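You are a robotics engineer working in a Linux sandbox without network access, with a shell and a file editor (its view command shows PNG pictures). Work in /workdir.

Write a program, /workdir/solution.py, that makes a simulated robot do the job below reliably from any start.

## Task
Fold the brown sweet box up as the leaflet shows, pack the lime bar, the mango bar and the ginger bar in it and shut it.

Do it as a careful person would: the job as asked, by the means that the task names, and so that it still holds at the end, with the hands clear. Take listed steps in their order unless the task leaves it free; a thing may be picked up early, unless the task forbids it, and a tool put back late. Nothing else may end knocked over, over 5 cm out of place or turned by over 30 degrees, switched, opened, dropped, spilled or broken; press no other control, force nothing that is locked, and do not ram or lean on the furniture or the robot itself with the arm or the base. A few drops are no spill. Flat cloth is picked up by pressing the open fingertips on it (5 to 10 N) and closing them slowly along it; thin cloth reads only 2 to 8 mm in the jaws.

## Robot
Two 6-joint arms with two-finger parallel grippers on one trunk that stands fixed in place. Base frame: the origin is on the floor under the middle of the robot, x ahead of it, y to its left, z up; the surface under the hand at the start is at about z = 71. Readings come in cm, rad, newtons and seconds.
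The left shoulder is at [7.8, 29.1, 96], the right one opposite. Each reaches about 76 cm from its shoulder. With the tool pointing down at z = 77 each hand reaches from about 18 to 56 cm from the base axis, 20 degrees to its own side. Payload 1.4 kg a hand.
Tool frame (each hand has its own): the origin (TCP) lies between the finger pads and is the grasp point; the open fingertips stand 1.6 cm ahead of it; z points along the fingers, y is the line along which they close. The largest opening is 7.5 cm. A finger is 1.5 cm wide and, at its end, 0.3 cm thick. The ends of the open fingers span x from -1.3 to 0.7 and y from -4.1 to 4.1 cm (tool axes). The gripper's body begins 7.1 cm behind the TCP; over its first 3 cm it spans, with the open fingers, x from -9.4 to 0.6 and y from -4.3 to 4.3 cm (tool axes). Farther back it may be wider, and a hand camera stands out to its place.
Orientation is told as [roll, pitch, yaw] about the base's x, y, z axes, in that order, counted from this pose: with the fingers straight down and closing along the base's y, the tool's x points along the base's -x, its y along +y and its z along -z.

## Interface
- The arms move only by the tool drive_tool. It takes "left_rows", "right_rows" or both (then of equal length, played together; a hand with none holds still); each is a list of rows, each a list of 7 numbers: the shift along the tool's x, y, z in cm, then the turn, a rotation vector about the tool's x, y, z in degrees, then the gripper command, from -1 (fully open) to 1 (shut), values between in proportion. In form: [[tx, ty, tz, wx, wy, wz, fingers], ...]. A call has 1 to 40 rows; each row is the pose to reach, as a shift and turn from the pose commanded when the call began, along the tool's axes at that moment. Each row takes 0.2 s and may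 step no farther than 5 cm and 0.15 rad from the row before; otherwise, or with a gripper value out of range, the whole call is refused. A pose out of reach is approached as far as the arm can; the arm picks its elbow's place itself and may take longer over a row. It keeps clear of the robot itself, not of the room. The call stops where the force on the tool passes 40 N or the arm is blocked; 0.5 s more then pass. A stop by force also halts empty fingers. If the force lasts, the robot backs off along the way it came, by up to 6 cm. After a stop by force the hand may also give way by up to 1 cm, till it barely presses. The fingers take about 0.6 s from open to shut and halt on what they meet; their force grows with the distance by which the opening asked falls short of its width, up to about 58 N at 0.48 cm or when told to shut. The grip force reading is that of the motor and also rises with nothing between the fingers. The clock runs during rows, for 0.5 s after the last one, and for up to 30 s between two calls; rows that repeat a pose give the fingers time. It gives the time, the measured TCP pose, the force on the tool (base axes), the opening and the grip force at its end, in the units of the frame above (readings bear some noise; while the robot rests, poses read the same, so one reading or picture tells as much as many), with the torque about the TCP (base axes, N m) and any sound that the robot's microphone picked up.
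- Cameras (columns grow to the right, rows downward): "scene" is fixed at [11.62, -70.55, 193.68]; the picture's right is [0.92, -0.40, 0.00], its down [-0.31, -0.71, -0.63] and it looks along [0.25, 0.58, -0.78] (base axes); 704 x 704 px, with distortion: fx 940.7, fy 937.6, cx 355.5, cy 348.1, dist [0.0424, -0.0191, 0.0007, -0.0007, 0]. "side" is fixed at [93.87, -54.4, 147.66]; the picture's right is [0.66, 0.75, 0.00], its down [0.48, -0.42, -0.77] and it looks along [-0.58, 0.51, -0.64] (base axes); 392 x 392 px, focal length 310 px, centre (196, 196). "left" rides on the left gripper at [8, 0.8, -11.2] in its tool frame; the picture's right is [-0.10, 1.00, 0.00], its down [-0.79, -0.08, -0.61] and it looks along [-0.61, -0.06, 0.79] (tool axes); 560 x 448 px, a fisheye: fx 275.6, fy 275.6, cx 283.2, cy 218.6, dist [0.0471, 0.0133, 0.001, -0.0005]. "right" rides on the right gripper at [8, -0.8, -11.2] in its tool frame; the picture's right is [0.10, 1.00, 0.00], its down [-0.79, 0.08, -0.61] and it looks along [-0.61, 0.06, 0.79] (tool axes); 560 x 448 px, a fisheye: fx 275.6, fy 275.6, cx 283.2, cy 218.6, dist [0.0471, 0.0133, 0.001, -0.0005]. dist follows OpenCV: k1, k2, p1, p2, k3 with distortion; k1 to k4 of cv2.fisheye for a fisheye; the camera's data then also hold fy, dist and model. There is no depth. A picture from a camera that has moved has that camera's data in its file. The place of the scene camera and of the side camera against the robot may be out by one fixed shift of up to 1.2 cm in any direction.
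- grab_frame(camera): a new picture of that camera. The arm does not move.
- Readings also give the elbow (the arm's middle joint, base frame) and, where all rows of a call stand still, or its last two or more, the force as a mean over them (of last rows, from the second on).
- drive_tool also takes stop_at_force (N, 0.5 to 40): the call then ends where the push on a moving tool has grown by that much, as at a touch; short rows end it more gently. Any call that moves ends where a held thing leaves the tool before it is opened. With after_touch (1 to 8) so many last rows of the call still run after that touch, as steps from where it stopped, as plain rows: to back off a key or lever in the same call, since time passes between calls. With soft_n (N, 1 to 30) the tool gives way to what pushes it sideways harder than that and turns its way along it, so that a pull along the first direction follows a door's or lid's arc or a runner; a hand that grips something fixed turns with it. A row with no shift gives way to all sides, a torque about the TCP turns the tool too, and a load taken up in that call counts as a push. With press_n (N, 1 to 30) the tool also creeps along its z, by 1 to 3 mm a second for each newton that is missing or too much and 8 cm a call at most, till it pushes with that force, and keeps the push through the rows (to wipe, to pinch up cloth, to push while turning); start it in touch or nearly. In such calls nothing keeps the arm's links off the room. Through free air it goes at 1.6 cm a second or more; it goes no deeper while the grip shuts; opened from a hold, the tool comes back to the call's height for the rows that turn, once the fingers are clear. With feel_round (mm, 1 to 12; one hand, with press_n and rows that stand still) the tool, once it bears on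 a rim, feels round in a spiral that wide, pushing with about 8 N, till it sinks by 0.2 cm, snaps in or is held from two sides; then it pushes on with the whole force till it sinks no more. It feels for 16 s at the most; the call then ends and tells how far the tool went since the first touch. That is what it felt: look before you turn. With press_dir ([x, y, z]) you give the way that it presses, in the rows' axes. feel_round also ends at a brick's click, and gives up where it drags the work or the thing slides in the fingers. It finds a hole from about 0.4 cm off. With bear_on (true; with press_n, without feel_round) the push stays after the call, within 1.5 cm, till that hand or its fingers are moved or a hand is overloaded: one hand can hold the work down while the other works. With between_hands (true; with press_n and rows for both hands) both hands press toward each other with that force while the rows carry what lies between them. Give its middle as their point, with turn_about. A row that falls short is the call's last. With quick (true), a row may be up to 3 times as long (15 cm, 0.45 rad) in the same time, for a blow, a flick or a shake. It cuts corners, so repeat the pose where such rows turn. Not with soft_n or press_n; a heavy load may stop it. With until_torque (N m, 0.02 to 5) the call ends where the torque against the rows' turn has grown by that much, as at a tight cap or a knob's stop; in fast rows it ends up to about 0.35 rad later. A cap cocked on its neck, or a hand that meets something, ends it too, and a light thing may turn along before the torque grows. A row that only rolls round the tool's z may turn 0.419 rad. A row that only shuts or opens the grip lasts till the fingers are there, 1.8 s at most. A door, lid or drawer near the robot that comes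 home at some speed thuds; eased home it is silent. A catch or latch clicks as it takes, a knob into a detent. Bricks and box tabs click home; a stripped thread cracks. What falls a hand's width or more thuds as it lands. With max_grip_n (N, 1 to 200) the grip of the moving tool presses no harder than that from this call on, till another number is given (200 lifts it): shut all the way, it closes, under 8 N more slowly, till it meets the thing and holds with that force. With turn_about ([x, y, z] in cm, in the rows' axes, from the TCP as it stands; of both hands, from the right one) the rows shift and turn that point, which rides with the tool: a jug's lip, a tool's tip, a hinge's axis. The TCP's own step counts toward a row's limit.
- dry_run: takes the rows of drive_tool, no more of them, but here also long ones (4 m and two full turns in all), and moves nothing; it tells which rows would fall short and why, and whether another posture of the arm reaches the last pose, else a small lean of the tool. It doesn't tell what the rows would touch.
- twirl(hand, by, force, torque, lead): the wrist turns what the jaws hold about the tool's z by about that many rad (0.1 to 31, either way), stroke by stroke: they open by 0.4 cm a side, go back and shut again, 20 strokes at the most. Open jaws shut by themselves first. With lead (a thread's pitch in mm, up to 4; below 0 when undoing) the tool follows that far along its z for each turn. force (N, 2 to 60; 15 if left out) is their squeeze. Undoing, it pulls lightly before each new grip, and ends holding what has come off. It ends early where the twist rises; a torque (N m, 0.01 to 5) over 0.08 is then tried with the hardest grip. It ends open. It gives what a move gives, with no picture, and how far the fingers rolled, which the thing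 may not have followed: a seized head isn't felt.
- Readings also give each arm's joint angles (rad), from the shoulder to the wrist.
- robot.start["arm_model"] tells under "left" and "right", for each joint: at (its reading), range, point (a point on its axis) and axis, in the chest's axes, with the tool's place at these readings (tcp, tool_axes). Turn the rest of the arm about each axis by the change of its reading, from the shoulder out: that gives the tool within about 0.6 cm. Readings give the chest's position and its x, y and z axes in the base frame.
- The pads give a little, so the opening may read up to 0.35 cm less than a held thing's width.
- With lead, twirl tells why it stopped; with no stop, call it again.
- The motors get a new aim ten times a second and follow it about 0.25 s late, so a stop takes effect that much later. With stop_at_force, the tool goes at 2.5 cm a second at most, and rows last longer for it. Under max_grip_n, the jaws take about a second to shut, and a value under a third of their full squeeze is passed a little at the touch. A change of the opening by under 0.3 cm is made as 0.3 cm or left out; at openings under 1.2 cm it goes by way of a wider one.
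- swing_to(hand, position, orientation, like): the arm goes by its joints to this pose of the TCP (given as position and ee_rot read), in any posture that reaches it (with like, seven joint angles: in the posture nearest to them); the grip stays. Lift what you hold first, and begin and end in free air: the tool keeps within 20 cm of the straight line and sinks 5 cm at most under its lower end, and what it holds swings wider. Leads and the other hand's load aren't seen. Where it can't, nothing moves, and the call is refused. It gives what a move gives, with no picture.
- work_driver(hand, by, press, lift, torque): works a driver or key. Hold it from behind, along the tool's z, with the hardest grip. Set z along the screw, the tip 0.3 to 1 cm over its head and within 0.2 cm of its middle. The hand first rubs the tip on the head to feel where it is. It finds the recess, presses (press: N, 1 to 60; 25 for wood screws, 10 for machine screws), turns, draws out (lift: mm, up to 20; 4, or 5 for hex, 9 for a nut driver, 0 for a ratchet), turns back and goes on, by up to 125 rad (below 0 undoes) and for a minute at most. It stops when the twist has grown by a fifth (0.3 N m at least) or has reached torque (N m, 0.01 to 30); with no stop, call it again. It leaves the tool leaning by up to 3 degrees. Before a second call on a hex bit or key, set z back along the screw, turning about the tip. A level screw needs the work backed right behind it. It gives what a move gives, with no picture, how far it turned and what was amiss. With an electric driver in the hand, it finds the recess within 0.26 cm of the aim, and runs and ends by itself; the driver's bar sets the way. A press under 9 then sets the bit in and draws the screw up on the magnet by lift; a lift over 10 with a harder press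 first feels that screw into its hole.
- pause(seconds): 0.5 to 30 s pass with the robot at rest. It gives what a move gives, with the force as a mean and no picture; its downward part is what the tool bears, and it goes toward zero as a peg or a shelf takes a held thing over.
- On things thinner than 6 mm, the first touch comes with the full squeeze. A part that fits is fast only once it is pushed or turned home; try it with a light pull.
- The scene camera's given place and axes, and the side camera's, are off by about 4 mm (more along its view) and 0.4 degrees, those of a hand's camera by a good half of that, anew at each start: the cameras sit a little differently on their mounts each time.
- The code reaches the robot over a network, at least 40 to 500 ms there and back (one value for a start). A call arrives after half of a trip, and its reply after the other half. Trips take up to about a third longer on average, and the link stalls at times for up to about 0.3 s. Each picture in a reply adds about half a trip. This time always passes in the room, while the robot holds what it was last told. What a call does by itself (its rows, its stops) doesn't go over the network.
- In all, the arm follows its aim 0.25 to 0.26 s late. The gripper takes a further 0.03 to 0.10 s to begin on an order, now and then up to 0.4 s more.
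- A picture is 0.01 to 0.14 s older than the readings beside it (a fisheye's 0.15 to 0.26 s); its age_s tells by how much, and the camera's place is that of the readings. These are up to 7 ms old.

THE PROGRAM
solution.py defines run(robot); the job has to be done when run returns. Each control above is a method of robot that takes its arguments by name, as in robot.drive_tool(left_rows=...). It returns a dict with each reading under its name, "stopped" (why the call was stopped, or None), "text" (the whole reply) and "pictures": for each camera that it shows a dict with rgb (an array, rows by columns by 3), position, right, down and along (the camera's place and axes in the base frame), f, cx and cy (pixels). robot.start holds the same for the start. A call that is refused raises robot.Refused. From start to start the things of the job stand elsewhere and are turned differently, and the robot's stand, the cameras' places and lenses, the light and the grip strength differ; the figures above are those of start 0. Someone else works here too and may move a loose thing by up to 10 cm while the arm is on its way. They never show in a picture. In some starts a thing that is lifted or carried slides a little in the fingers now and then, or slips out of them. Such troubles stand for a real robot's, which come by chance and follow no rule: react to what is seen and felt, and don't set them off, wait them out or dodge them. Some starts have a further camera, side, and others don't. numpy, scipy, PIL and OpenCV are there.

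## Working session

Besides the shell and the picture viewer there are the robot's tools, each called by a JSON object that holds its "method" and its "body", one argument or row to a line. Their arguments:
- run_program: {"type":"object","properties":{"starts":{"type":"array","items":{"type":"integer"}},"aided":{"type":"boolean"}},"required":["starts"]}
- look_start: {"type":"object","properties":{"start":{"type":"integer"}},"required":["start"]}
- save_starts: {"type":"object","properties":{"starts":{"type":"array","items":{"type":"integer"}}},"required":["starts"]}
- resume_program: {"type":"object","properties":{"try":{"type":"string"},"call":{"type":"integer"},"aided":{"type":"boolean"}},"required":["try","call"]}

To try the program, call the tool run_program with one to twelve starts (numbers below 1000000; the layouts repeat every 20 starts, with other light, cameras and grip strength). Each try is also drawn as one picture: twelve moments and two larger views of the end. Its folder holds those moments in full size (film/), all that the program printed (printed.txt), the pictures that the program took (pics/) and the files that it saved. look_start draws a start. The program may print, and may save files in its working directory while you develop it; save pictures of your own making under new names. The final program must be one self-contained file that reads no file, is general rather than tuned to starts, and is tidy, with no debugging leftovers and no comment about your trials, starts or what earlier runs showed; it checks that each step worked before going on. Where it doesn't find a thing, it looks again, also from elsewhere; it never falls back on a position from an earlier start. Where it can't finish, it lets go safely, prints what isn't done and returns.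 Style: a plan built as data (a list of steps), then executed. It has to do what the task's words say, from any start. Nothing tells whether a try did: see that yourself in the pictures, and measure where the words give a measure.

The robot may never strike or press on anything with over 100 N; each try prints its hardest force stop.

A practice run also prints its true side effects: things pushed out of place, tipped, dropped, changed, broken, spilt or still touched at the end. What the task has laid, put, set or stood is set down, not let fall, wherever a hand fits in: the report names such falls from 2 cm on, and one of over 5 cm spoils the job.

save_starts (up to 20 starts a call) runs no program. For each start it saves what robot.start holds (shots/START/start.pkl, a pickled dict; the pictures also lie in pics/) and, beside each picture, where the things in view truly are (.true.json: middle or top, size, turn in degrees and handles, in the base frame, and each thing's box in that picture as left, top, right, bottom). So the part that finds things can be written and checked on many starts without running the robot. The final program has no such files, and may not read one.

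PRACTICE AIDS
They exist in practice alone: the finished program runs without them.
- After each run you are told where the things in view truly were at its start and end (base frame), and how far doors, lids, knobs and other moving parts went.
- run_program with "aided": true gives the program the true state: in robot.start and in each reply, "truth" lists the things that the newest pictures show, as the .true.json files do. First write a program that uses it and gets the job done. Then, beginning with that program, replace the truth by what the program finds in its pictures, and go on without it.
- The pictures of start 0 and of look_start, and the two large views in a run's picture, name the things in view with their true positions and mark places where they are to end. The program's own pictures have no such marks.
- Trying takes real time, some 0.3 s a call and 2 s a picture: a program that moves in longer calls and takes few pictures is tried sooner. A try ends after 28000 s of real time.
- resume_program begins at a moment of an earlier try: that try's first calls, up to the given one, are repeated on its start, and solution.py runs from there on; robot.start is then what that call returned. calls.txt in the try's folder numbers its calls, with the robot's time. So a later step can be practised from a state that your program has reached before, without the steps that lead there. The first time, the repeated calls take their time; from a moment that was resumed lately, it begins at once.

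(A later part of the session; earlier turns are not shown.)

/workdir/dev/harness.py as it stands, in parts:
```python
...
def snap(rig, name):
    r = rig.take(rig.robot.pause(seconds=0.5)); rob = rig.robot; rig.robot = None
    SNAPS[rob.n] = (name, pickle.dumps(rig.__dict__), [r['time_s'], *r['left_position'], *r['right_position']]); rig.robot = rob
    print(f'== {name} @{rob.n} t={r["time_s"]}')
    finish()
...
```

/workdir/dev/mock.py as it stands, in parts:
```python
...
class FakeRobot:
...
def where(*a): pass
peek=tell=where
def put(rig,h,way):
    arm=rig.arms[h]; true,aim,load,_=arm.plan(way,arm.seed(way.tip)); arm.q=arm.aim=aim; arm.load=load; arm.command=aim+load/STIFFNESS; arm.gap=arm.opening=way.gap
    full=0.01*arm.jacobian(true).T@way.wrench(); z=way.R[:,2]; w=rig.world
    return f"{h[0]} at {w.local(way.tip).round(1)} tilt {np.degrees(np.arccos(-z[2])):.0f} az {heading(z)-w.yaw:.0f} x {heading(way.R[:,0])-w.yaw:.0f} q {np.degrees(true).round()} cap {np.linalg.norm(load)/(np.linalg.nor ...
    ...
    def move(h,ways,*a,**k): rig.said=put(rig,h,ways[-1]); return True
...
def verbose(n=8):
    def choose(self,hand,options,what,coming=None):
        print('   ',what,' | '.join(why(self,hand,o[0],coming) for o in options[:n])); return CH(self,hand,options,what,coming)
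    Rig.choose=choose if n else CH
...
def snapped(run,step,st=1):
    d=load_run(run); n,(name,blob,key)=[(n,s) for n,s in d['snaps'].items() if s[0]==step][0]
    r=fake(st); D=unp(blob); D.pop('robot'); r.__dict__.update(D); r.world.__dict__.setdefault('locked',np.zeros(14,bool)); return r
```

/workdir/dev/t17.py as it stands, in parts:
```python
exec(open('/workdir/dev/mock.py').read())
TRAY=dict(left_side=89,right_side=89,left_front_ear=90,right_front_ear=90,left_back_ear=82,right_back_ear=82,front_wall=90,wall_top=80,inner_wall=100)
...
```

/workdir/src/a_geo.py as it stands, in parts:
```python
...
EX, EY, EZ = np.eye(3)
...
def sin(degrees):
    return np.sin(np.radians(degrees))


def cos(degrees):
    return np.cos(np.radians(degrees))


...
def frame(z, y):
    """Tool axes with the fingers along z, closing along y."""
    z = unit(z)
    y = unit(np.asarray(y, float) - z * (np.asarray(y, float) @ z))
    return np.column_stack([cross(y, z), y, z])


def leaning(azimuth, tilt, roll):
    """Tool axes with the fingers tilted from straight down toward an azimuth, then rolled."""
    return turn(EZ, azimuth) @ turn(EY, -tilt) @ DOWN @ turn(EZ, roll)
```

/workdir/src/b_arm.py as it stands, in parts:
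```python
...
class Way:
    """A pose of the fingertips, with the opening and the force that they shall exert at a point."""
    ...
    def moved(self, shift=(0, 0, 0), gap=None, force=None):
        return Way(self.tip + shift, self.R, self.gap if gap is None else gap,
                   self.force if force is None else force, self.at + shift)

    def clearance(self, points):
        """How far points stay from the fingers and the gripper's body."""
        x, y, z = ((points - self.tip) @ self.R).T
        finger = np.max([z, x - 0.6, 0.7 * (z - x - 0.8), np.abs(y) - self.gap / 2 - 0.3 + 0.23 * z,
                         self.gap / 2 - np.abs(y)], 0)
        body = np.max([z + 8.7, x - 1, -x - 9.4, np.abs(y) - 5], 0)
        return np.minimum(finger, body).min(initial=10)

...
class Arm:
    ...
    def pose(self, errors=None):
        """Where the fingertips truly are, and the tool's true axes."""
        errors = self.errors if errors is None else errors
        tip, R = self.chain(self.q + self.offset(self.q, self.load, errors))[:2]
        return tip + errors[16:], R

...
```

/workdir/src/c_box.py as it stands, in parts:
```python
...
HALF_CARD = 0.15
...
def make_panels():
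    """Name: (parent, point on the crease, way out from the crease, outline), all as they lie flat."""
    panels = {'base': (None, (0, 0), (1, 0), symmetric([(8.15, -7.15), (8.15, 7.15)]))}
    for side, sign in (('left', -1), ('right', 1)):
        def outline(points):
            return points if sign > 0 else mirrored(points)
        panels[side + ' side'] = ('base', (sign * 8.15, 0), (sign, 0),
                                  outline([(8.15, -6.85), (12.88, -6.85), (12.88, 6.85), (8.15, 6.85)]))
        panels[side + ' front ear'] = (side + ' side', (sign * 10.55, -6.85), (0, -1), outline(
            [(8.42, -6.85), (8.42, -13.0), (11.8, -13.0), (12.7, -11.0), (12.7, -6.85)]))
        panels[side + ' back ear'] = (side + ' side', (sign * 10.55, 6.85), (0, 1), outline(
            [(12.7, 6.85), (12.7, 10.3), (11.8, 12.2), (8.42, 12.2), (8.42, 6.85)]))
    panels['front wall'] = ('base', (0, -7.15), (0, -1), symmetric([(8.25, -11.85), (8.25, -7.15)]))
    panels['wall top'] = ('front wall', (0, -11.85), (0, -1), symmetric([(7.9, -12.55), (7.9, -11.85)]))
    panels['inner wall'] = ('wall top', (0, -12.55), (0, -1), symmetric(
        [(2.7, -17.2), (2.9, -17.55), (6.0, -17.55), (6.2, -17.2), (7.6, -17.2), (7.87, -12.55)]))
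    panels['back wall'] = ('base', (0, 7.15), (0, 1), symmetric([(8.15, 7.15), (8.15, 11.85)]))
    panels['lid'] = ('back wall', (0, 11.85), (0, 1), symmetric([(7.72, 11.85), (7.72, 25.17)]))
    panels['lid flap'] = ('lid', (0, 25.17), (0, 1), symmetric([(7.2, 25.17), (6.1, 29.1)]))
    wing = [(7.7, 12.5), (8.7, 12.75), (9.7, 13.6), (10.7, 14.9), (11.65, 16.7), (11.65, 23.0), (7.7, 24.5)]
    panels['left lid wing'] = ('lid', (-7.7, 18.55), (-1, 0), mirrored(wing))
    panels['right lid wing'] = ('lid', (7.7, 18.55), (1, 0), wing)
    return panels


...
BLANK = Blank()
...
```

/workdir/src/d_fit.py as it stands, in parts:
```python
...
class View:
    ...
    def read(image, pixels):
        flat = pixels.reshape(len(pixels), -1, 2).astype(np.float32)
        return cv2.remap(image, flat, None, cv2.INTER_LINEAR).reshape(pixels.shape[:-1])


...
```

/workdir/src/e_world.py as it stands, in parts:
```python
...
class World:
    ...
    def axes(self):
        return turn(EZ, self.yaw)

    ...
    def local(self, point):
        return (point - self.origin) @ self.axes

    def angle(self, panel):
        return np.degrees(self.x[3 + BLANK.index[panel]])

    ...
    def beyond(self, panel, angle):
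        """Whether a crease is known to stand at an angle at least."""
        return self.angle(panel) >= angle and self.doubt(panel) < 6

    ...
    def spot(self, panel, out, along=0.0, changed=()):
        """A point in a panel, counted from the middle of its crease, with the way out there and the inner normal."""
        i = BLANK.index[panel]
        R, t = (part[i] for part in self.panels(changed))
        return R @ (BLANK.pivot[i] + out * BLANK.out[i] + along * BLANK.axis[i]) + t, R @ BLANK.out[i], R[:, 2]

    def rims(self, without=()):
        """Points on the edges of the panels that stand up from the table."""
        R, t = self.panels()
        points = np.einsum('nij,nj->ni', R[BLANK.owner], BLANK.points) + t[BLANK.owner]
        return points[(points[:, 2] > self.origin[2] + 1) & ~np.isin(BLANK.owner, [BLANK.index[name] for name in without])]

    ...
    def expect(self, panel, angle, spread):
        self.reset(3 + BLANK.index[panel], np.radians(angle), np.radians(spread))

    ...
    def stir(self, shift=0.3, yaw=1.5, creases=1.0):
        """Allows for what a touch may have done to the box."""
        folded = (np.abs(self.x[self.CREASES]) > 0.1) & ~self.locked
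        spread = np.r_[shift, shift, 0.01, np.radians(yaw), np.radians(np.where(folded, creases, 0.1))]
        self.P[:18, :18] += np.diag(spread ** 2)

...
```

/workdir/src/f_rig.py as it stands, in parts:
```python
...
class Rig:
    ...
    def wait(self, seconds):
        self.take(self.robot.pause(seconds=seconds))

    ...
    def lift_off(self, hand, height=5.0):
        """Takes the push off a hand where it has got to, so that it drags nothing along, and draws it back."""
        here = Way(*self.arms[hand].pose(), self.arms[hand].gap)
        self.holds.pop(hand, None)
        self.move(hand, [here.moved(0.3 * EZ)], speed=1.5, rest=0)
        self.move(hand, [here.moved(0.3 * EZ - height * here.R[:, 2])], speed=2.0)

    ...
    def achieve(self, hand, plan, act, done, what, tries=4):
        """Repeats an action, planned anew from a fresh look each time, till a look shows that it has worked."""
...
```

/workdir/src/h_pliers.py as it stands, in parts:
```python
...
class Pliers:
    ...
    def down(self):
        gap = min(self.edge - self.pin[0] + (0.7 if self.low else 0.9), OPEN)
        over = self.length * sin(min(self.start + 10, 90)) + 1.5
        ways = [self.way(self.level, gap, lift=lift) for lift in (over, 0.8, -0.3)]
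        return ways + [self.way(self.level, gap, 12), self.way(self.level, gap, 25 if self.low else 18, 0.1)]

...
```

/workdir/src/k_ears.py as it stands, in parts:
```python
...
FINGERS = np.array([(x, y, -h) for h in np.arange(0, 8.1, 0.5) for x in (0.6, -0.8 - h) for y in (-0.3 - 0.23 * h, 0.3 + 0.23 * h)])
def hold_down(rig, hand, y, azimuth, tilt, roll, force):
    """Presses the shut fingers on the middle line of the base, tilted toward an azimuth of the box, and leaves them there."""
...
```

```bash
cd /workdir; cat src/k_ears.py src/l_front.py; cat dev/x2.py
```

```text
# ---------------------------------------------------------------- pushing with one hand while the other holds

FINGERS = np.array([(x, y, -h) for h in np.arange(0, 8.1, 0.5) for x in (0.6, -0.8 - h) for y in (-0.3 - 0.23 * h, 0.3 + 0.23 * h)])


def hold_down(rig, hand, y, azimuth, tilt, roll, force):
    """Presses the shut fingers on the middle line of the base, tilted toward an azimuth of the box, and leaves them there."""
    world = rig.world

    def plan():
        point, rims, options = world.at(0, y, HALF_CARD), world.rims(), []
        for more_azimuth in (0, -8, 8, -16, 16, -24, 24):
            for more_tilt in (0, -5, -10):
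                R = leaning(world.yaw + azimuth + more_azimuth, tilt + more_tilt, roll)
                way = Way(point - min(FINGERS[:4] @ R.T, key=lambda corner: corner[2]), R, 0, at=point)
                ways = [way.moved(7 * EZ), way.moved(EZ), way.moved(-0.3 * EZ), way.moved(force=-force / 2 * EZ),
                        way.moved(force=-force * EZ)]
                if way.clearance(rims) > 0.6:
                    options.append((ways[::4], -0.002 * abs(more_azimuth) - 0.006 * abs(more_tilt), ways))
        return [rig.choose(hand, options, 'the base')]

    ways, = rig.approach(hand, plan)
    rig.move(hand, ways[:2], max_grip_n=10)
    if not rig.move(hand, ways[2:], speed=0.8):
        raise Failed(f'the {hand} hand cannot hold the box down')
    rig.holds[hand] = ways[-1]
    where(rig, hand, 'hold')  # DEV


def plan_ear(rig, hand, ear, goal):
    """Ways that bring the shut fingers down behind an ear, push it round and let it go."""
    world, start, side = rig.world, rig.world.angle(ear), ear.split()[0] + ' side'
    radius, top = (4.6 if 'front' in ear else 3.9), world.origin[2] + 4.6
    toward = heading(world.spot(ear, 0)[0] - rig.arms[hand].points[0])
    rims = world.rims([ear])

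    def pushing(R, angle, force=0.0):
        point, _, normal = world.spot(ear, radius, changed={ear: angle})
        tip = np.r_[point[:2], world.origin[2] + np.interp(angle, (0, 90, goal), (1.8, 3.3, 1.3))]
        fingers = tip + FINGERS @ R.T
        height = top + 6 * sin(max(angle, 0)) * cos(world.angle(side))
        reach = ((fingers[fingers[:, 2] < height] - point) @ normal).max() + HALF_CARD
        flat = unit(normal * (1, 1, 0))
        return Way(tip - reach * flat / (flat @ normal), R, 0, force * flat, point), reach

    options = []
    for tilt in (0, 12, 22, 32):
        for roll in range(-105, 106, 15):
            R = leaning(toward, tilt, roll)
            ways, reaches = zip(*(pushing(R, angle) for angle in np.linspace(start - 14, goal, 5)))
            if min(way.clearance(rims) for way in ways) > 0.3:
                options.append((ways, -0.03 * reaches[-1] - 0.03 * np.mean(reaches) - 0.002 * tilt, R))
    R = rig.choose(hand, options, 'the ' + ear)
    first = pushing(R, start - 14)[0]
    push = [pushing(R, angle, np.interp(angle, (start, goal), (0.2, 0.6)))[0] for angle in np.arange(goal, start - 10, -10)[::-1]]
    back = [pushing(R, angle)[0] for angle in np.linspace(goal - 10, springs_to(goal) - 22, 6)]
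    return [first.moved(6 * EZ), first], push, back + [back[-1].moved(6 * EZ)]


def fold_ear(rig, hand, ear):
    world, side, goals = rig.world, ear.split()[0] + ' side', [148]

    def act(down, push, back):
        rig.move(hand, down, speed=1.5, max_grip_n=10)
        rig.move(hand, push, speed=1.0)
        last = rig.insist(hand, push[-1], unit(push[-1].force), 3)
        print('     force', last.force)  # DEV
        peek(rig, hand, ear)  # DEV
        rig.wait(4)
        rig.move(hand, back, speed=1.2)
        world.stir()
        world.expect(ear, springs_to(goals[-1]), 20)
        world.expect(side, world.angle(side) - 1, 4)
        goals.append(goals[-1] + 4)

    rig.achieve(hand, lambda: plan_ear(rig, hand, ear, goals[-1]), act, lambda: world.beyond(ear, 79), f'the {ear} does not stay folded')


def let_go(rig, hand):
    rig.lift_off(hand, 9)
    rig.park(hand)


# ---------------------------------------------------------------- the front wall

def brace(rig, hand, push):
    """Lets the hand that holds the box down lean against a push along the box's y."""
    way = rig.holds[hand]
    rig.move(hand, [way.moved(force=way.force - push * rig.world.axes[:, 1])], speed=1.0)


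def facing(world, flip, y, z, tilt, gap=0.0, push=0.0, press=0.0, x=0.0):
    """Fingers that lean toward the lid, the nearer one with its tip at (x, y, z) of the box."""
    closing = world.axes @ (0, cos(tilt), sin(tilt))
    R = frame(world.axes @ (0, sin(tilt), -cos(tilt)), flip * closing)
    return Way(world.at(x, y, z) + gap / 2 * closing, R, gap, world.axes @ (0, push, -press))


def swinging(world, flip, tilt, middle, angle, radius, inward=0.0, onward=0.0):
    """Shut fingers at an angle round a crease of the front, pushing toward it and round it."""
    return facing(world, flip, middle[0] - radius * cos(angle), middle[1] + radius * sin(angle), tilt, 0,
                  inward * cos(angle) + onward * sin(angle), inward * sin(angle) - onward * cos(angle))


def plan_front(rig, strokes, what, tilts=(45, 40, 35)):
    options = [([way for ways in strokes(flip, tilt) for way in ways][::2], -0.004 * abs(tilt - tilts[0]), strokes(flip, tilt))
               for flip in (1, -1) for tilt in tilts]
    return rig.choose('right', options, what)


def watched(rig, ways, **options):  # DEV
    for way in ways:  # DEV
        rig.move('right', [way], **options); where(rig, 'right'); peek(rig, 'right', 'front wall', 'wall top', 'inner wall')  # DEV


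def crease_inner_wall(rig):
    """Pushes the raised inner wall right over, while the front wall, not yet creased, stays down."""
    world = rig.world

    def strokes(flip, tilt):
        def round_crease(*step):
            return swinging(world, flip, tilt, (-12.55, 0.4), *step)

        start = world.angle('inner wall')
        arc = [(30, 3.2, 0, 0.5), (55, 3.0, 0, 1.5), (80, 2.9, 0.3, 2), (105, 2.9, 0.3, 2), (130, 2.9, 0.3, 2), (150, 2.9, 0.3, 2)]
        push = [round_crease(*step) for step in arc if step[0] > start - 8]
        _, y, _ = world.local(world.spot('inner wall', 5.0)[0])
        low = 1.0 if start < 45 else 2.5
        down = [facing(world, flip, min(y, -13) - 1.5, z, tilt) for z in (8, low)]
        under = [facing(world, flip, -15.6, low, tilt)] * int(start < 45)
        return down, under + push, [round_crease(angle, 3) for angle in (125, 95, 65)] + [facing(world, flip, -17, 9, tilt)]

    def act(down, push, back):
        brace(rig, 'left', 2)
        rig.move('right', down, speed=1.5, max_grip_n=10)
        watched(rig, push, speed=0.8)
        rig.wait(4)
        rig.move('right', back, speed=1.2)
        world.stir(0.5)
        world.expect('inner wall', 85, 15)

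    rig.achieve('right', lambda: plan_front(rig, strokes, 'the inner wall'), act, lambda: world.beyond('inner wall', 72),
                'the inner wall does not stay folded', 2)


def crease_front_wall(rig):
    """Takes the upright inner wall by its faces and lifts it till the front wall's crease gives."""
    world = rig.world

    def strokes(flip, tilt):
        def holding(angle, gap, up=0.0):
            lean = tilt - 0.15 * angle
            y, z = -7.15 - 5.4 * cos(angle) - 2.2 * sin(lean), 5.4 * sin(angle) + 2.2 * cos(lean)
            return facing(world, flip, y - gap / 2 * cos(lean), z - gap / 2 * sin(lean), lean, gap, up * sin(angle), -up * cos(angle), -2.5)

        start = world.angle('front wall')
        around = holding(start, 4.0)
        over = around.moved(-6 * around.R[:, 2])
        return [over, around], [holding(angle, 0, np.interp(angle, (start, 20), (0, 3))) for angle in np.linspace(start, 36, 6)]

    def act(down, lift):
        brace(rig, 'left', 0)
        rig.move('right', down, speed=1.5, max_grip_n=20)
        rig.move('right', lift[:1], rest=6)
        watched(rig, lift, speed=0.6)
        rig.insist('right', lift[-1], unit(lift[-1].force), 8)
        where(rig, 'right'); peek(rig, 'right', 'front wall', 'wall top', 'inner wall')  # DEV
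        rig.wait(4)
        rig.move('right', lift[3:4], speed=0.8)
        rig.move('right', [Way(*rig.arms['right'].pose(), 4.5)], rest=3)
        rig.lift_off('right', 6.5)
        world.stir(0.5)
        world.expect('front wall', 18, 10)
        world.expect('inner wall', 65, 12)

    rig.achieve('right', lambda: plan_front(rig, strokes, 'the inner wall', (0, 5, 10)), act, lambda: world.beyond('front wall', 11),
                'the front wall does not come up', 2)


def raise_front(rig):
    """Pushes the shut fingers under the corner of the creased front wall and swings it upright."""
    world = rig.world

    def strokes(flip, tilt):
        start = world.angle('front wall')
        arc = [(8, 5.6, 0.5, 0), (15, 5.0, 1.5, 1), (30, 4.8, 1.5, 2), (50, 4.4, 0.5, 2.5), (70, 4.0, 0, 2.5), (86, 3.8, 0, 2.5)]
        push = [swinging(world, flip, tilt, (-7.45, 0), *step) for step in arc if step[0] > start - 22]
        low = world.local(push[0].tip)[2]
        outer = min(world.local(world.spot('inner wall', out)[0])[1] for out in (0, 5))
        down = [facing(world, flip, outer - 1.5, z, tilt) for z in (8, low)]
        return down, push, [facing(world, flip, y, z, tilt) for y, z in ((-9.5, 3), (-13, 3), (-15, 10))]

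    def act(down, push, back):
        brace(rig, 'left', 2.5)
        rig.move('right', down, speed=1.5, max_grip_n=10)
        watched(rig, push, speed=0.8)
        rig.wait(4)
        rig.move('right', back, speed=1.2)
        world.stir(0.5)
        world.expect('front wall', 46, 12)
        world.expect('inner wall', world.angle('inner wall'), 8)

    rig.achieve('right', lambda: plan_front(rig, strokes, 'the front wall'), act, lambda: world.beyond('front wall', 35),
                'the front wall does not stay up', 2)


def roll_front(rig):
    """One finger stands the front wall up while the other rolls the inner wall over the ears; then they pinch them."""
    world = rig.world

    def strokes(flip, tilt):
        def behind(angle, radius, lean, gap, push, press):
            y, z = -7.15 - radius * cos(angle) - 0.15 * sin(angle), radius * sin(angle) - 0.15 * cos(angle)
            return facing(world, flip, y, z, lean, gap, push, press)

        point, _, normal = world.spot('inner wall', 3.1)
        _, y, z = world.local(point - 1.5 * normal)
        first = facing(world, flip, y - 3.9 * cos(tilt), z - 3.9 * sin(tilt), tilt, 3.9)
        up = [behind(angle, 4.2, tilt, 3.9, 1.8, 0) for angle in np.linspace(world.angle('front wall') + 12, 83, 3)]
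        roll = [(83, 3.4, tilt, 3.9, 1.5, 2.5), (82, 2.7, tilt, 4.0, 1, 5), (82, 2.0, 38, 3.9, 0.5, 7), (85, 1.9, 28, 3.2, 0.5, 7),
                (88, 1.8, 17, 2.3, 1, 6), (90, 1.7, 8, 1.6, 1, 4), (90, 1.6, 0, 1.1, 1, 2)]
        return [first.moved(4 * EZ), first], up, [behind(*step) for step in roll]

    down, up, roll = rig.approach('right', lambda: plan_front(rig, strokes, 'the inner wall'))
    rig.move('right', down, speed=1.5, max_grip_n=30)
    more = rig.guide('right', up, 4, speed=0.8)
    more = rig.guide('right', roll, 10, more, speed=0.8, spin=0.06)
    rig.last = roll[-1]
def find(rig):
    rig.world.update('left',rig.robot.start['pictures']['left']); rig.survey('left')
def park(rig,h): rig.park(h)
def survey(rig,h): rig.survey(h)
def home(rig):
    w=rig.world; P=('wall top','inner wall','front wall')
    def pinch(x,side,gap,z=1.8):
        way=facing(w,np.sign(rig.last.R[1,1]),-7.2,z,0,1.1,0,0,x).moved(gap=gap); way.R=turn(w.axes[:,1],-side)@way.R; return way
    rig.move('right',[pinch(0,0,1.8)],rest=3,max_grip_n=6)
    rig.guide('right',[pinch(-2,20,1.8),pinch(-3.5,40,1.8)],4,speed=0.8,spin=0.06)
    rig.move('right',[Way(*rig.arms['right'].pose(),0)],rest=7); where(rig,'right')
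    rig.lift_off('left',6)
    for p,a,s in (('front wall',90.5,1),('wall top',58,2),('inner wall',121,2),('left side',88,1),('right side',88,1),('left front ear',90,1),('right front ear',90,1)): w.expect(p,a,s)
    w.stir(0.6,2,0.5)
    def top(): return Way(w.at(5.5,-6.55,5.2),leaning(w.yaw-90,25,-45),0)
    rig.travel('left',top().moved(3*EZ+2*w.axes[:,1])); rig.look('left')
    rig.guide('left',[top().moved(1.5*EZ),top().moved(0.5*EZ)],2,speed=0.8); rig.look('left'); way=top()
    rig.last=way
def home2(rig):
    w=rig.world; way=rig.last.moved(-0.3*w.axes[:,1]); P=('wall top','inner wall','front wall'); a=rig.arms['right']
    here=Way(*a.pose(),0)
    def jaws(g,**k): rig.move('right',[here.moved((g-0.9)/2*w.axes[:,1],gap=g)],rest=4,**k); print('jaws',g,a.opening,a.grip,end=''); peek(rig,'left',*P)
    rig.move('left',[way.moved(-0.1*EZ,force=-3*EZ)],speed=0.8,rest=3)
    jaws(1.5); jaws(2.2)
    for f in (3,7,11,15,19,23):
        rig.move('left',[way.moved(-0.2*EZ,force=-f*EZ)],speed=0.8,rest=3); print(f,a.opening,a.grip,end=''); where(rig,'left'); peek(rig,'left',*P)
    jaws(1.8,max_grip_n=30); jaws(1.4); jaws(1.05); jaws(0.5); jaws(4)
    rig.lift_off('left',5); peek(rig,'left',*P)
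def leave(rig):
    w=rig.world
    rig.park('left'); rig.lift_off('right',7); rig.park('right')
    for p,a in (('front wall',89.5),('wall top',78),('inner wall',101),('left side',88.7),('right side',88.7),('left front ear',89.6),('right front ear',89.6)): w.lock(p,a)
    w.stir(0.6,2,1); rig.survey('left')
P=(40.5,17.5,-10); Q=(42,11.5,-12)
STEPS=[('find',find),
 ('side',fold_flap,'left side',79,141,(46,17.5,0,8,90)),
 ('slide',slide_box,*P),
 ('far',fold_flap,'right side',79,141,P),
 ('iw',fold_flap,'inner wall',27,62,P),
 ('parkl',park,'left'),
 ('surv',survey,'right'),
 ('holdr',hold_down,'right',-2.5,75,36,90,14),
 ('lbe',fold_ear,'left','left back ear'),
 ('rbe',fold_ear,'left','right back ear'),
 ('gor',let_go,'right'),
 ('holdl',hold_down,'left',2.5,-90,33,180,20),
 ('lfe',fold_ear,'right','left front ear'),
 ('rfe',fold_ear,'right','right front ear'),
 ('up',crease_inner_wall),
 ('lift',crease_front_wall),
 ('raise',raise_front),
 ('parkr',park,'right'),
 ('offl',lambda rig: rig.lift_off('left',9)),
 ('drag',place_box,40,10.5,-10),
 ('holdl2',hold_down,'left',4.2,-90,38,180,14),
 ('roll',roll_front),
 ('home',home),
 ('home2',home2),
 ('end',leave),
 ('tuck',fold_flap,'lid flap',102,184,Q),
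 ('rwing',fold_flap,'right lid wing',95,175,Q),
 ('lwing',fold_flap,'left lid wing',95,175,Q),
]
def main(rig):
    names=[s[0] for s in STEPS]
    for name,f,*a in STEPS[names.index(FROM) if FROM else 0:]:
        snap(rig,name)
        if name==UNTIL: return
        f(rig,*a)
    snap(rig,'fin')
```

```bash
cd /workdir; cat dev/harness.py dev/mk.py dev/mock.py dev/guard.py dev/o.sh dev/p.sh dev/pics.py dev/lg.py
```

```text
# ================= dev harness
import pickle, base64, time, zlib
np.set_printoptions(precision=2, suppress=True, linewidth=170)
class Proxy:
    def __init__(s, robot, n0):
        s.tried = -99; s.r, s.n, s.log, s.start, s.Refused, s.truth = robot, n0, [], robot.start, robot.Refused, robot.start.get('truth')
    def __getattr__(s, name):
        f = getattr(s.r, name)
        def call(**k):
            r = f(**k); s.n += 1; s.t = r.get('time_s')
            if r.get('truth'): s.truth = r['truth']
            s.log.append((s.n, name, k, {a: b for a, b in r.items() if a not in ('pictures', 'text')}))
            odd = [f'{a}={str(r[a])[:90]}' for a in r if not a.startswith(('left_', 'right_', 'chest')) and a not in ('stopped', 'text', 'time_s', 'truth', 'pictures', 'taken') and 'allow' not in a and 'stop' not in a]
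            if r.get('stopped') or odd: print(f'   #{s.n}', (r.get('stopped') or '').replace('; the commanded pose is now the measured one', '').replace('stopped in ', 'STOP '), *odd)
            return r
        return call
def short(n): return ''.join(w[0] for w in n.split()) if ' ' in n else n
def truth_of(rig): return {t['name'].replace('brown sweet box', '').strip(): t for t in rig.robot.truth or []}
LOOKS = []
_update = World.update
def _upd(self, hand, picture):
    rig = RIG[0]; rob = rig.robot
    LOOKS.append((rob.n, hand, pickle.dumps(self), rob.truth))
    _fit = World.fit; got = []
    def fit(s, h, v): got.append(_fit(s, h, v)); return got[-1]
    World.fit = fit
    try: ok = _update(self, hand, picture)
    finally: World.fit = _fit
    f, moved = got[-1]; T = truth_of(rig); b = T.get(''); out = []
    for n in BLANK.names[1:]:
        a, t = self.angle(n), T.get(n, {}).get('now')
        if abs(a) > 2 or (t and abs(t) > 2):
            if VERBOSE or self.doubt(n) > 4 or (t is not None and abs(t - a) > 3.5) or abs(a - LAST.get(n, 0)) > 3:
                out.append(f"{short(n)} {a:.0f}" + (f"~{self.doubt(n):.0f}" if self.doubt(n) > 2 else '') + (f"/{t:.0f}" if t is not None else ''))
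        LAST[n] = a
    e = '' if not b else f" err({self.x[0]-b['centre'][0]:.1f} {self.x[1]-b['centre'][1]:.1f} {self.x[2]-b['centre'][2]:.1f} {self.yaw-b['yaw']:.0f} t{b.get('tilt')})"
    print(f"  #{rob.n} {hand[0]} {'' if ok else 'NOT SEEN '}{'WIDE ' if moved else ''}{f.share:.2f}/{f.seen:.0f} box {self.x[0]:.1f} {self.x[1]:.1f} {self.yaw:.0f}{e}", *out)
    return ok
World.update = _upd
RIG, LAST, VERBOSE, SNAPS = [None], {}, False, {}
def snap(rig, name):
    r = rig.take(rig.robot.pause(seconds=0.5)); rob = rig.robot; rig.robot = None
    SNAPS[rob.n] = (name, pickle.dumps(rig.__dict__), [r['time_s'], *r['left_position'], *r['right_position']]); rig.robot = rob
    print(f'== {name} @{rob.n} t={r["time_s"]}')
    finish()
FROM = None
def begin(robot):
    global FROM
    r = robot.start
    if r.get('time_s', 0) > 0.1:
        key = np.array([r['time_s'], *r['left_position'], *r['right_position']])
        n, FROM, k, blob = min(STATES, key=lambda s: np.abs(key - s[2]).sum()); print('resumed', FROM, n, 'mismatch', np.abs(key - k).max().round(2))
        rig = Rig.__new__(Rig); rig.__dict__.update(Loader(io.BytesIO(zlib.decompress(base64.b64decode(blob)))).load()); rig.robot = Proxy(robot, n)
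        rig.__dict__.setdefault('holds', {}); rig.__dict__.setdefault('clicks', 0); rig.world.__dict__.setdefault('locked', np.zeros(14, bool))
        for a in rig.arms.values(): a.__dict__.setdefault('adrift', False)
    else: rig = Rig(Proxy(robot, 0))
    RIG[0] = rig; return rig
import io, sys, types
class Loader(pickle.Unpickler):
    def find_class(s, m, n): return globals()[n] if n in ('Arm', 'World', 'Way', 'Rig') else super().find_class(m, n)
_m = types.ModuleType('boxdev'); sys.modules['boxdev'] = _m
for _c in (Arm, World, Way, Rig): _c.__module__ = 'boxdev'; setattr(_m, _c.__name__, _c)
def finish():
    pickle.dump(dict(log=RIG[0].robot.log, looks=LOOKS, snaps=SNAPS, moves=MOVES), open('dev.pkl', 'wb'))
MOVES = []
_move = Rig.move
def _mv(self, hand, ways, *a, **k):
    arm = self.arms[hand]; q0, c0 = arm.q.copy(), arm.command.copy(); r = _move(self, hand, ways, *a, **k)
    MOVES.append(dict(n=self.robot.n, hand=hand, q0=q0, c0=c0, q=arm.q.copy(), c=arm.command.copy(), aim=arm.aim.copy(), load=arm.load.copy(), g=arm.weight(arm.q), ok=r)); return r
Rig.move = _mv
def where(rig, hand, tag=''):
    tip, R = rig.arms[hand].pose(); w = rig.world; a = rig.arms[hand]
    print(f'    {tag} {hand[0]} tip', w.local(tip), 'z', R[:, 2] @ w.axes, 'dq', np.degrees(a.q - a.aim).round(1), 'gap', a.opening)
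def run(robot):
    import contextlib, traceback
    with open('out.txt', 'w', buffering=1) as f, contextlib.redirect_stdout(f):
        rig = begin(robot)
        try: main(rig)
        except Exception: traceback.print_exc(limit=-3, file=f)
        finally: finish()
def peek(rig, hand, *panels):
    T = truth_of(rig)
    if any(p not in T for p in panels) and rig.robot.truth and getattr(rig.robot, 'tried', -99) < rig.robot.n - 12: rig.picture(hand); rig.robot.tried = rig.robot.n; T = truth_of(rig)
    print(f'    #{rig.robot.n} true', {short(n): t['now'] for n, t in T.items() if abs(t.get('now', 0)) > 1.5 and (not panels or n in panels or abs(t['now'] - rig.world.angle(n)) > 4)})
def tell(rig,hand,panel,tag=''):
    T=truth_of(rig); a=rig.arms[hand]; tip,R=a.pose(); w=rig.world; i=BLANK.index[panel]
    out=w.axes@BLANK.out[i]; o=w.at(*BLANK.pivot[i]); c=R[:,1]*np.sign(R[:,1]@out)
    inner,outer=tip-c*a.opening/2-o,tip+c*a.opening/2-o
    r=[l for l in rig.robot.log if hand+'_gripper_force' in l[3]][-1][3]
    print(f"   #{rig.robot.n} {np.round(tag,2) if not isinstance(tag,str) else tag} tilt {np.degrees(np.arcsin(c[2])):.1f} in {inner@out:.2f} gap {a.opening:.2f} G {r[hand+'_gripper_force']} a {T.get(panel,{}).get('now')}")
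#!/usr/bin/env python3
"""mk.py exp.py [RUNprefix:stepname ...] ; env LIMIT UNTIL"""
import sys,glob,pickle,base64,zlib,os,py_compile
os.chdir('/workdir')
s=''.join(open(f).read() for f in sorted(glob.glob('src/*.py')))
states=[]
for a in sys.argv[2:]:
    run,step=a.split(':')
    for f in glob.glob(f'runs/{run}/dev.pkl') or sorted(glob.glob(f'runs/{run}*/dev.pkl')):
        for n,(name,blob,key) in pickle.load(open(f,'rb'))['snaps'].items():
            if name==step: states.append((n,name,key,base64.b64encode(zlib.compress(blob)).decode())); print(f.split('/')[1],n,name)
s+='UNTIL=%r\n'%os.environ.get('UNTIL')
s+=f'STATES={states!r}\n'+open('dev/harness.py').read()+open(sys.argv[1]).read()+'\n'+open('dev/guard.py').read().replace('LIMIT_S',os.environ.get('LIMIT','600'))
open('solution.py','w').write(s); py_compile.compile('solution.py',doraise=True)
# kinematic dry test of planning code (no pictures): returns a rig with the box at a pose
exec(open('/workdir/dev/lib.py').read())
class FakeRobot:
    def __init__(s,st): s.start=load_start(st)
def where(*a): pass
peek=tell=where
def put(rig,h,way):
    arm=rig.arms[h]; true,aim,load,_=arm.plan(way,arm.seed(way.tip)); arm.q=arm.aim=aim; arm.load=load; arm.command=aim+load/STIFFNESS; arm.gap=arm.opening=way.gap
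    full=0.01*arm.jacobian(true).T@way.wrench(); z=way.R[:,2]; w=rig.world
    return f"{h[0]} at {w.local(way.tip).round(1)} tilt {np.degrees(np.arccos(-z[2])):.0f} az {heading(z)-w.yaw:.0f} x {heading(way.R[:,0])-w.yaw:.0f} q {np.degrees(true).round()} cap {np.linalg.norm(load)/(np.linalg.norm(full)+1e-9):.2f}"
def fake(st=1,x=48,y=18,yaw=-6,**ang):
    rig=Rig(FakeRobot(st)); rig.world.x[:4]=x,y,73.15,np.radians(yaw)
    for k,v in ang.items(): rig.world.expect(k.replace('_',' '),v,1)
    for h in HANDS:
        arm=rig.arms[h]; az=25*np.sign(arm.points[0,1]); put(rig,h,Way(np.r_[arm.points[0,:2]+24*np.array([cos(az),sin(az)]),96],leaning(az,0,0),7))
    rig.approach=lambda h,plan,done=lambda:False: None if done() else plan(); rig.look=lambda h: True
    def move(h,ways,*a,**k): rig.said=put(rig,h,ways[-1]); return True
    rig.move=move; rig.wait=lambda s:0
    return rig
def why(rig,hand,ways,coming=None):
    arm=rig.arms[hand]; other=rig.arms[OTHER[hand]].room(coming); q=arm.seed(ways[0].tip); worst={}
    for k,way in enumerate(ways):
        q,aim,load,miss=arm.plan(way,q); c=aim+load/STIFFNESS; room=np.minimum(np.minimum(aim,c)-arm.range[:,0],arm.range[:,1]-np.maximum(aim,c)); b=arm.balls(q,c)
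        ap=np.linalg.norm(b[:,None,:3]-other[:,:3],axis=2)-b[:,None,3]-other[:,3]
        for n,v in ((f'J{room.argmin()+1}',room.min()),('miss',0.2-miss),('J4stop',WRIST_STOP-q[3]),('elbow',(min(aim[2],c[2])-0.35)/2),('beam',(b[:10,0]-b[:10,3]).min()/40-0.35),('apart',(ap.min()-1)/25)):
            if v<worst.get(n,(0.12,))[0]: worst[n]=(v,k)
    return ' '.join(f'{n}={v:.2f}@{k}' for n,(v,k) in worst.items()) or 'ok'
def verbose(n=8):
    def choose(self,hand,options,what,coming=None):
        print('   ',what,' | '.join(why(self,hand,o[0],coming) for o in options[:n])); return CH(self,hand,options,what,coming)
    Rig.choose=choose if n else CH
CH=Rig.choose
def snapped(run,step,st=1):
    d=load_run(run); n,(name,blob,key)=[(n,s) for n,s in d['snaps'].items() if s[0]==step][0]
    r=fake(st); D=unp(blob); D.pop('robot'); r.__dict__.update(D); r.world.__dict__.setdefault('locked',np.zeros(14,bool)); return r
def _guarded(inner, wall=LIMIT_S):
    def run(robot):
        import threading, os, sys, traceback, time
        main = threading.get_ident(); t0 = time.time()
        def stop():
            print('WATCHDOG'); traceback.print_stack(sys._current_frames()[main], file=sys.stdout); sys.stdout.flush(); os._exit(3)
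        t = threading.Timer(wall, stop); t.daemon = True; t.start()
        try: inner(robot)
        finally: t.cancel(); print('real s', round(time.time() - t0), 'cpu', round(time.process_time()))
    return run
run = _guarded(run)
#!/bin/bash
# compact view of a run's prints
sed -E 's/ z \[[^]]*\]//; s/ dq \[[^]]*\]//' /workdir/runs/$1*/out.txt | awk '/ tip /{printf "%s",$0; next}{print}' | tr -s ' ' | tr -d "'" | grep -v '^ *[~^]*$' | cut -c1-${2:-170}
#!/bin/bash
# very compact view: p.sh RUN [cols]
/workdir/dev/o.sh $1 ${3:-100} | sed -E 's/ err\([^)]*\)//; s/tilt/t/; s/ gap / g/; s/ in / i/; s/ G / G/; s/ a / a/; s/: the held thing left the tool/ left/; s/ \((left|right) hand\)//; s/^ //' | awk -v n=${2:-3} '/^==/{if(k%n)printf "\n"; print; k=0; next}{printf "%s%s",$0,(++k%n?" | ":"\n")}'; echo
"""pics.py RUN n,n,n [crop x0,y0,x1,y1] [cols] [scale] [fit]"""
exec(open('/workdir/dev/lib.py').read())
d=load_run(sys.argv[1] if sys.argv[1]!='-' else None); o=dict(a.split('=') for a in sys.argv[3:]); ims=[]; s=float(o.get('s',1)); c=[int(v) for v in o.get('c','0,0,560,448').split(',')]
for n in map(int,sys.argv[2].split(',')):
    p=load_pic(d['pic'][n]); L=[l for l in d['looks'] if l[0]==n]
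    if L and o.get('fit'):
        w=unp(L[0][2]); v=w.view(L[0][1],p); f,_=w.fit(L[0][1],v); im=draw(f,s); im[cv2.resize(v.free,im.shape[1::-1])<0.5,2]=110; print(n,round(f.share,2),round(f.seen),f.state()[2].round())
    else: im=cv2.resize(p['rgb'],None,fx=s,fy=s,interpolation=cv2.INTER_CUBIC)
    if p['rgb'].shape[0]!=448: im=cv2.resize(im,(int(560*s),int(448*s)))
    im=im[int(c[1]*s):int(c[3]*s),int(c[0]*s):int(c[2]*s)].copy(); cv2.putText(im,str(n),(4,18),0,0.6,(255,255,0),2); ims.append(im)
sheet(ims,int(o.get('n',min(3,len(ims)))))
exec(open('/workdir/dev/lib.py').read())
d=load_run(sys.argv[1]); a,b=int(sys.argv[2]),int(sys.argv[3]); h=sys.argv[4] if len(sys.argv)>4 else 'left'
for n,name,k,r in d['log']:
    if a<=n<=b and h+'_position' in r: print(n,name[:5],len(k.get(h+'_rows',[])),'t',r['time_s'],r[h+'_position'],'F',r[h+'_wrist_force'],'T',r[h+'_torque'],r[h+'_finger_gap'],r[h+'_gripper_force'])
```

```bash
cd /workdir; cat > src/m_lid.py <<'EOF'


# ---------------------------------------------------------------- the lid

LID_LENGTH = 13.3


def lift_lid(rig):
    """Takes the near wing by its faces and swings the lid up by it till the back wall's crease gives."""
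    world = rig.world

    def holding(flip, lean, angle, gap=0.0, lift=0.0):
        point, out, normal = world.spot('left lid wing', 1.4, 1.0, {'back wall': angle})
        _, along, up = world.spot('lid', 0, changed={'back wall': angle})
        return Way(point, frame(-out * cos(lean) - along * sin(lean), flip * normal), gap, lift * up)

    def plan():
        start, options = world.angle('back wall'), []
        for flip in (1, -1):
            for lean in (30, 20, 10):
                around = holding(flip, lean, start, 3.5)
                lift = [holding(flip, lean, angle, 0, np.interp(angle, (start, start + 20), (0, 2.3))) for angle in np.linspace(start, 60, 9)]
                if around.clearance(world.rims(['left lid wing'])) > 0.2:
                    options.append((lift[::4], 0.003 * lean, ([around.moved(-6 * around.R[:, 2]), around], lift)))
        return rig.choose('left', options, 'the lid')

    def act(down, lift):
        rig.move('left', down, speed=1.5, max_grip_n=18)
        rig.move('left', lift[:1], rest=6)
        for way in lift[1:]: rig.move('left', [way], speed=1.0, spin=0.06); where(rig, 'left'); peek(rig, 'left', 'back wall', 'lid', 'left lid wing')  # DEV
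        rig.wait(4)
        rig.move('left', [way.moved(force=(0, 0, 0)) for way in lift[-2:3:-1]], speed=1.0, spin=0.06)
        rig.move('left', [Way(*rig.arms['left'].pose(), 3.5)], rest=3)
        rig.lift_off('left', 6)
        world.stir(0.5)
        world.expect('back wall', 30, 10)
        world.expect('lid', 0, 6)
        world.expect('left lid wing', world.angle('left lid wing'), 4)

    rig.achieve('left', plan, act, lambda: world.beyond('back wall', 18), 'the lid does not come up', 3)


def behind_lid(world, R, back, lid, radius, push=0.0, off=0.0):
    """Shut fingers on the outer face of the lid as it stands at these angles of the back wall and its own."""
    point, out, normal = world.spot('lid', radius, changed={'back wall': back, 'lid': lid})
    fingers = FINGERS @ R.T
    reach = (fingers[fingers @ out < LID_LENGTH - radius] @ normal).max() + HALF_CARD
    return Way(point - (reach + off) * normal, R, 0, push * normal, point)


def plan_lid(rig, arc, what):
    """Ways that bring the left fingers behind the lid, and push it along an arc of (back wall, lid, radius, push)."""
    world, options = rig.world, []
    back, lid = world.angle('back wall'), world.angle('lid')
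    for tilt in (50, 42):
        for azimuth in (-90, -75, -60):
            for roll in (90, -90):
                R = leaning(world.yaw + azimuth, tilt, roll)
                near = behind_lid(world, R, back, lid, 10.5, off=1.5)
                edge = world.local(world.spot('lid', LID_LENGTH)[0])[1]
                far = near.moved(max(0, edge + 2 - world.local(near.tip)[1]) * world.axes[:, 1] + 2 * EZ)
                push = [behind_lid(world, R, *step) for step in arc if step[0] + step[1] > back + lid + 5]
                options.append(([far] + push[::2], 0.003 * tilt - 0.002 * azimuth, ([far, near], push)))
    return rig.choose('left', options, what)


def raise_back(rig):
    """Pushes the lid from behind till the back wall stands and the lid's own crease has given."""
    world = rig.world
    arc = [(35, 0, 10, 0.5), (50, 2, 9, 1.5), (65, 4, 8, 2.5), (78, 6, 7.5, 3), (90, 10, 7.5, 3.5), (90, 25, 7.5, 3.5)]

    def act(down, push):
        rig.move('left', down, speed=1.5, max_grip_n=10)
        for way in push: rig.move('left', [way], speed=1.2); where(rig, 'left'); peek(rig, 'right', 'back wall', 'lid')  # DEV
        rig.wait(4)
        rig.move('left', [way.moved(force=(0, 0, 0)) for way in push[::-1]] + down[::-1], speed=1.5)
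        world.stir(0.5)
        world.expect('back wall', 48, 8)
        world.expect('lid', 10, 8)

    rig.achieve('left', lambda: plan_lid(rig, arc, 'the lid'), act, lambda: world.beyond('back wall', 40), 'the back wall does not stay up', 2)
EOF
python3 - <<'EOF'
import re
s=open('/workdir/dev/x2.py').read()
s=s.replace(""" ('lwing',fold_flap,'left lid wing',95,175,Q),
""",""" ('lwing',fold_flap,'left lid wing',95,175,Q),
 ('fin',park,'left'),
 ('holdr2',hold_down,'right',1,75,36,90,14),
 ('liftlid',lift_lid),
 ('back',raise_back),
 ('gor2',let_go,'right'),
""").replace("snap(rig,'fin')","snap(rig,'last')")
open('/workdir/dev/x2.py','w').write(s)
EOF
cat > dev/t18.py <<'EOF'
exec(open('/workdir/dev/mock.py').read())
r=snapped('062','fin'); w=r.world
print(w.x[:3],w.yaw,{n:round(w.angle(n)) for n in BLANK.names[1:]})
r.park=lambda h: None
arm=r.arms['left']; az=25; put(r,'left',Way(np.r_[arm.points[0,:2]+24*np.array([cos(az),sin(az)]),96],leaning(az,0,0),7))
hold_down(r,'right',1,75,36,90,14); print(r.said)
verbose(6)
def ach(h,plan,act,done,what,tries=1):
    ways=plan()
    for g in ways:
        for way in (g[0],g[-1]): print('    ',put(r,h,way))
r.achieve=ach
lift_lid(r); w.expect('back wall',28,1); raise_back(r)
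EOF
python3 dev/t18.py; cat dev/lib.py
```

```text
[41.58 11.52 72.97] -10.924975994524237 {'left side': 90, 'left front ear': 90, 'left back ear': 84, 'right side': 87, 'right front ear': 90, 'right back ear': 80, 'front wall': 87, 'wall top': 77, 'inner wall': 101, 'back wall': 0, 'lid': -1, 'lid flap': 101, 'left lid wing': 97, 'right lid wing': 101}
r at [0.6 1.1 0.3] tilt 26 az 75 x 165 q [43. 61. 72. 22. 81. 71.] cap 0.90
    the lid J6=0.04@0 apart=-0.08@2 | apart=-0.15@2 | apart=-0.22@2
import sys,glob,json,pickle,time,os
sys.path.insert(0,'/workdir/dev')
from util import *
for f in sorted(glob.glob('/workdir/src/*.py')): exec(compile(open(f).read(),f,'exec'))
np.set_printoptions(precision=2,suppress=True,linewidth=170)
def draw(fit,s=1.5,text=''):
    e=fit.edges(); im=cv2.resize(fit.view.picture['rgb'],None,fx=s,fy=s,interpolation=cv2.INTER_CUBIC)
    sup,ins=e.support()
    for u,a,b,o in zip(e.pixels,sup,ins,e.outline):
        c=(0,0,255) if not b else ((0,255,0) if o else (0,255,255)) if a>0.4 else ((255,0,0) if o else (255,0,255))
        cv2.circle(im,tuple(int(v) for v in ((u+0.5)*s-0.5)*16),24,c,-1,cv2.LINE_AA,4)
    cv2.putText(im,text,(5,im.shape[0]-10),0,0.55,(255,255,0),1,cv2.LINE_AA); return im
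def sheet(ims,n,out='/workdir/v/a.png'):
    ims=list(ims); ims+=[ims[0]*0]*(-len(ims)%n)
    Image.fromarray(np.vstack([np.hstack(ims[k:k+n]) for k in range(0,len(ims),n)])).save(out)
def camR(p):
    u,_,v=np.linalg.svd(np.column_stack([p['right'],p['down'],p['along']])); return u@v
def loose_prior(Rb,tb,sp=1.2,sr=0.06):
    # camera error about a point 14 cm ahead of it
    c=Rb.T@(np.array([0,0,14.])-tb); M=np.eye(6); M[:3,3:]=np.array([cross(c,e) for e in np.eye(3)]).T
    S=np.eye(20)*np.radians(0.3)**2; S[:6,:6]=M@np.diag([sp**2]*3+[sr**2]*3)@M.T; return S
import io,types
class Loader(pickle.Unpickler):
    def find_class(s,m,n): return globals()[n] if m=='boxdev' else super().find_class(m,n)
def unp(b): return Loader(io.BytesIO(b)).load()
def rundir(run=None): return f'/workdir/runs/{run}' if run and os.path.isdir(f'/workdir/runs/{run}') else sorted(glob.glob(f'/workdir/runs/{run or ""}*'))[-1]
def load_run(run=None):
    r=rundir(run); d=pickle.load(open(r+'/dev.pkl','rb')); g=[n for n,name,k,_ in d['log'] if name=='grab_frame']
    f=[p for p in sorted(glob.glob(r+'/pics/*.png'),key=lambda p:int(os.path.basename(p).split('_')[0])) if not os.path.basename(p).startswith('000')]
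    d['pic']=dict(zip(g,f[-len(g):] if g else [])); d['dir']=r; return dTraceback (most recent call last):
  File "/workdir/dev/t18.py", line 13, in <module>
    lift_lid(r); w.expect('back wall',28,1); raise_back(r)
    ~~~~~~~~^^^
  File "/workdir/src/m_lid.py", line 40, in lift_lid
    rig.achieve('left', plan, act, lambda: world.beyond('back wall', 18), 'the lid does not come up', 3)
    ~~~~~~~~~~~^^^^^^^^^^^^^^^^^^^^^^^^^^^^^^^^^^^^^^^^^^^^^^^^^^^^^^^^^^^^^^^^^^^^^^^^^^^^^^^^^^^^^^^^^
  File "/workdir/dev/t18.py", line 9, in ach
    ways=plan()
  File "/workdir/src/m_lid.py", line 25, in plan
    return rig.choose('left', options, 'the lid')
           ~~~~~~~~~~^^^^^^^^^^^^^^^^^^^^^^^^^^^^
  File "<string>", line 30, in choose
  File "/workdir/src/f_rig.py", line 145, in choose
    raise Failed(f'the {hand} hand cannot reach {what}')
Failed: the left hand cannot reach the lid
```

```bash
cd /workdir; sed -i 's/np.linspace(start, 60, 9)/np.linspace(start, 48, 9)/; s/for lean in (30, 20, 10):/for lean in (35, 28, 20):/' src/m_lid.py; python3 dev/t18.py 2>&1 | tail -20
```

```text
[41.58 11.52 72.97] -10.924975994524237 {'left side': 90, 'left front ear': 90, 'left back ear': 84, 'right side': 87, 'right front ear': 90, 'right back ear': 80, 'front wall': 87, 'wall top': 77, 'inner wall': 101, 'back wall': 0, 'lid': -1, 'lid flap': 101, 'left lid wing': 97, 'right lid wing': 101}
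r at [0.6 1.1 0.3] tilt 26 az 75 x 165 q [43. 61. 72. 22. 81. 71.] cap 0.90
    the lid J6=-0.02@0 | J6=0.06@0 apart=0.03@2 | apart=-0.06@2
     l at [-6.9 22.4  6.6] tilt 29 az -103 x 94 q [ -14.   36.   98.   65.   67. -116.] cap 0.00
     l at [-7.5 19.6  1.4] tilt 29 az -103 x 94 q [ -10.   39.  107.   51.   66. -113.] cap 0.00
     l at [-7.5 19.6  1.4] tilt 29 az -103 x 94 q [ -10.   39.  107.   51.   66. -113.] cap 0.00
     l at [-7.5 14.5 10.1] tilt 20 az 108 x 93 q [ 24.  27. 109.  55. 107. -71.] cap 1.00
    the lid J3=-0.16@1 miss=-27.78@3 J4stop=-0.25@0 elbow=-0.24@1 J2=-0.16@3 | J4=-0.08@0 miss=-27.42@3 J4stop=-0.25@0 elbow=-0.24@1 J3=-0.16@1 J2=-0.16@3 | J6=-0.12@0 miss=-19.43@3 | J4stop=0.01@0 | J6=-0.18@3 miss=-23.49@0 | ok
     l at [-0.  25.1  5.5] tilt 42 az -75 x -165 q [-23.  64.  59.  73.  51. -24.] cap 0.00
     l at [-0.  22.5  3.5] tilt 42 az -75 x -165 q [-20.  61.  69.  64.  50. -21.] cap 0.00
     l at [-0.  20.4  6.7] tilt 42 az -75 x -165 q [-18.  55.  73.  64.  49. -18.] cap 1.00
     l at [-0.   4.3 11.7] tilt 42 az -75 x -165 q [ 3. 34. 98. 41. 48. 10.] cap 1.00
```

```bash
cd /workdir; python3 - <<'EOF'
s=open('/workdir/src/m_lid.py').read()
s=s.replace("np.linspace(start, 48, 9)","np.linspace(start, 44, 9)").replace("for lean in (35, 28, 20):","for lean in (28, 20, 12):")
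s=s.replace("""    for tilt in (50, 42):
        for azimuth in (-90, -75, -60):
            for roll in (90, -90):""","""    for tilt in (48, 42, 36):
        for azimuth in (-90, -75, -60):
            for roll in (-135, -90, -45, 0):""")
s=s.replace("options.append(([far] + push[::2], 0.003 * tilt - 0.002 * azimuth, ([far, near], push)))","options.append(([far, near] + push[::2], 0.003 * tilt - 0.001 * azimuth - 0.0005 * abs(roll + 90), ([far, near], push)))")
open('/workdir/src/m_lid.py','w').write(s)
EOF
python3 dev/t18.py 2>&1 | tail -12 | cut -c1-400;  UNTIL=gor2 LIMIT=900 dev/mk.py dev/x2.py 062:fin
```

```text
[41.58 11.52 72.97] -10.924975994524237 {'left side': 90, 'left front ear': 90, 'left back ear': 84, 'right side': 87, 'right front ear': 90, 'right back ear': 80, 'front wall': 87, 'wall top': 77, 'inner wall': 101, 'back wall': 0, 'lid': -1, 'lid flap': 101, 'left lid wing': 97, 'right lid wing': 101}
r at [0.6 1.1 0.3] tilt 26 az 75 x 165 q [43. 61. 72. 22. 81. 71.] cap 0.90
    the lid J6=0.06@0 apart=0.10@2 | apart=-0.01@2 | apart=-0.10@2
     l at [-6.9 22.4  6.6] tilt 29 az -103 x 94 q [ -14.   36.   98.   65.   67. -116.] cap 0.00
     l at [-7.5 19.6  1.4] tilt 29 az -103 x 94 q [ -10.   39.  107.   51.   66. -113.] cap 0.00
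     l at [-7.5 19.6  1.4] tilt 29 az -103 x 94 q [ -10.   39.  107.   51.   66. -113.] cap 0.00
     l at [-7.5 15.2  9.6] tilt 16 az 112 x 93 q [ 21.  25. 111.  53. 104. -75.] cap 1.00
    the lid J3=-0.16@2 miss=-25.77@4 J4stop=-0.25@0 elbow=-0.24@2 J4=-0.08@1 J2=-0.16@4 | J4=-0.08@0 miss=-10.67@0 J4stop=-0.25@0 elbow=-0.02@0 | J4=-0.01@0 J4stop=-0.17@0 | J6=-0.18@0 miss=-2.03@0 J4stop=-0.02@0 | J4stop=0.07@0 | J4stop=0.05@0
     l at [-0.  25.1  4.2] tilt 48 az -75 x 161 q [-22.  61.  65.  73.  45. -71.] cap 0.00
     l at [-0.  23.1  2.2] tilt 48 az -75 x 161 q [-20.  60.  72.  65.  44. -68.] cap 0.00
     l at [ 0.  21.2  5.5] tilt 48 az -75 x 161 q [-18.  54.  76.  65.  44. -65.] cap 1.00
     l at [-0.   4.2 11.6] tilt 48 az -75 x 161 q [  5.  30. 102.  38.  43. -32.] cap 1.00
062_start1 1087 fin
```

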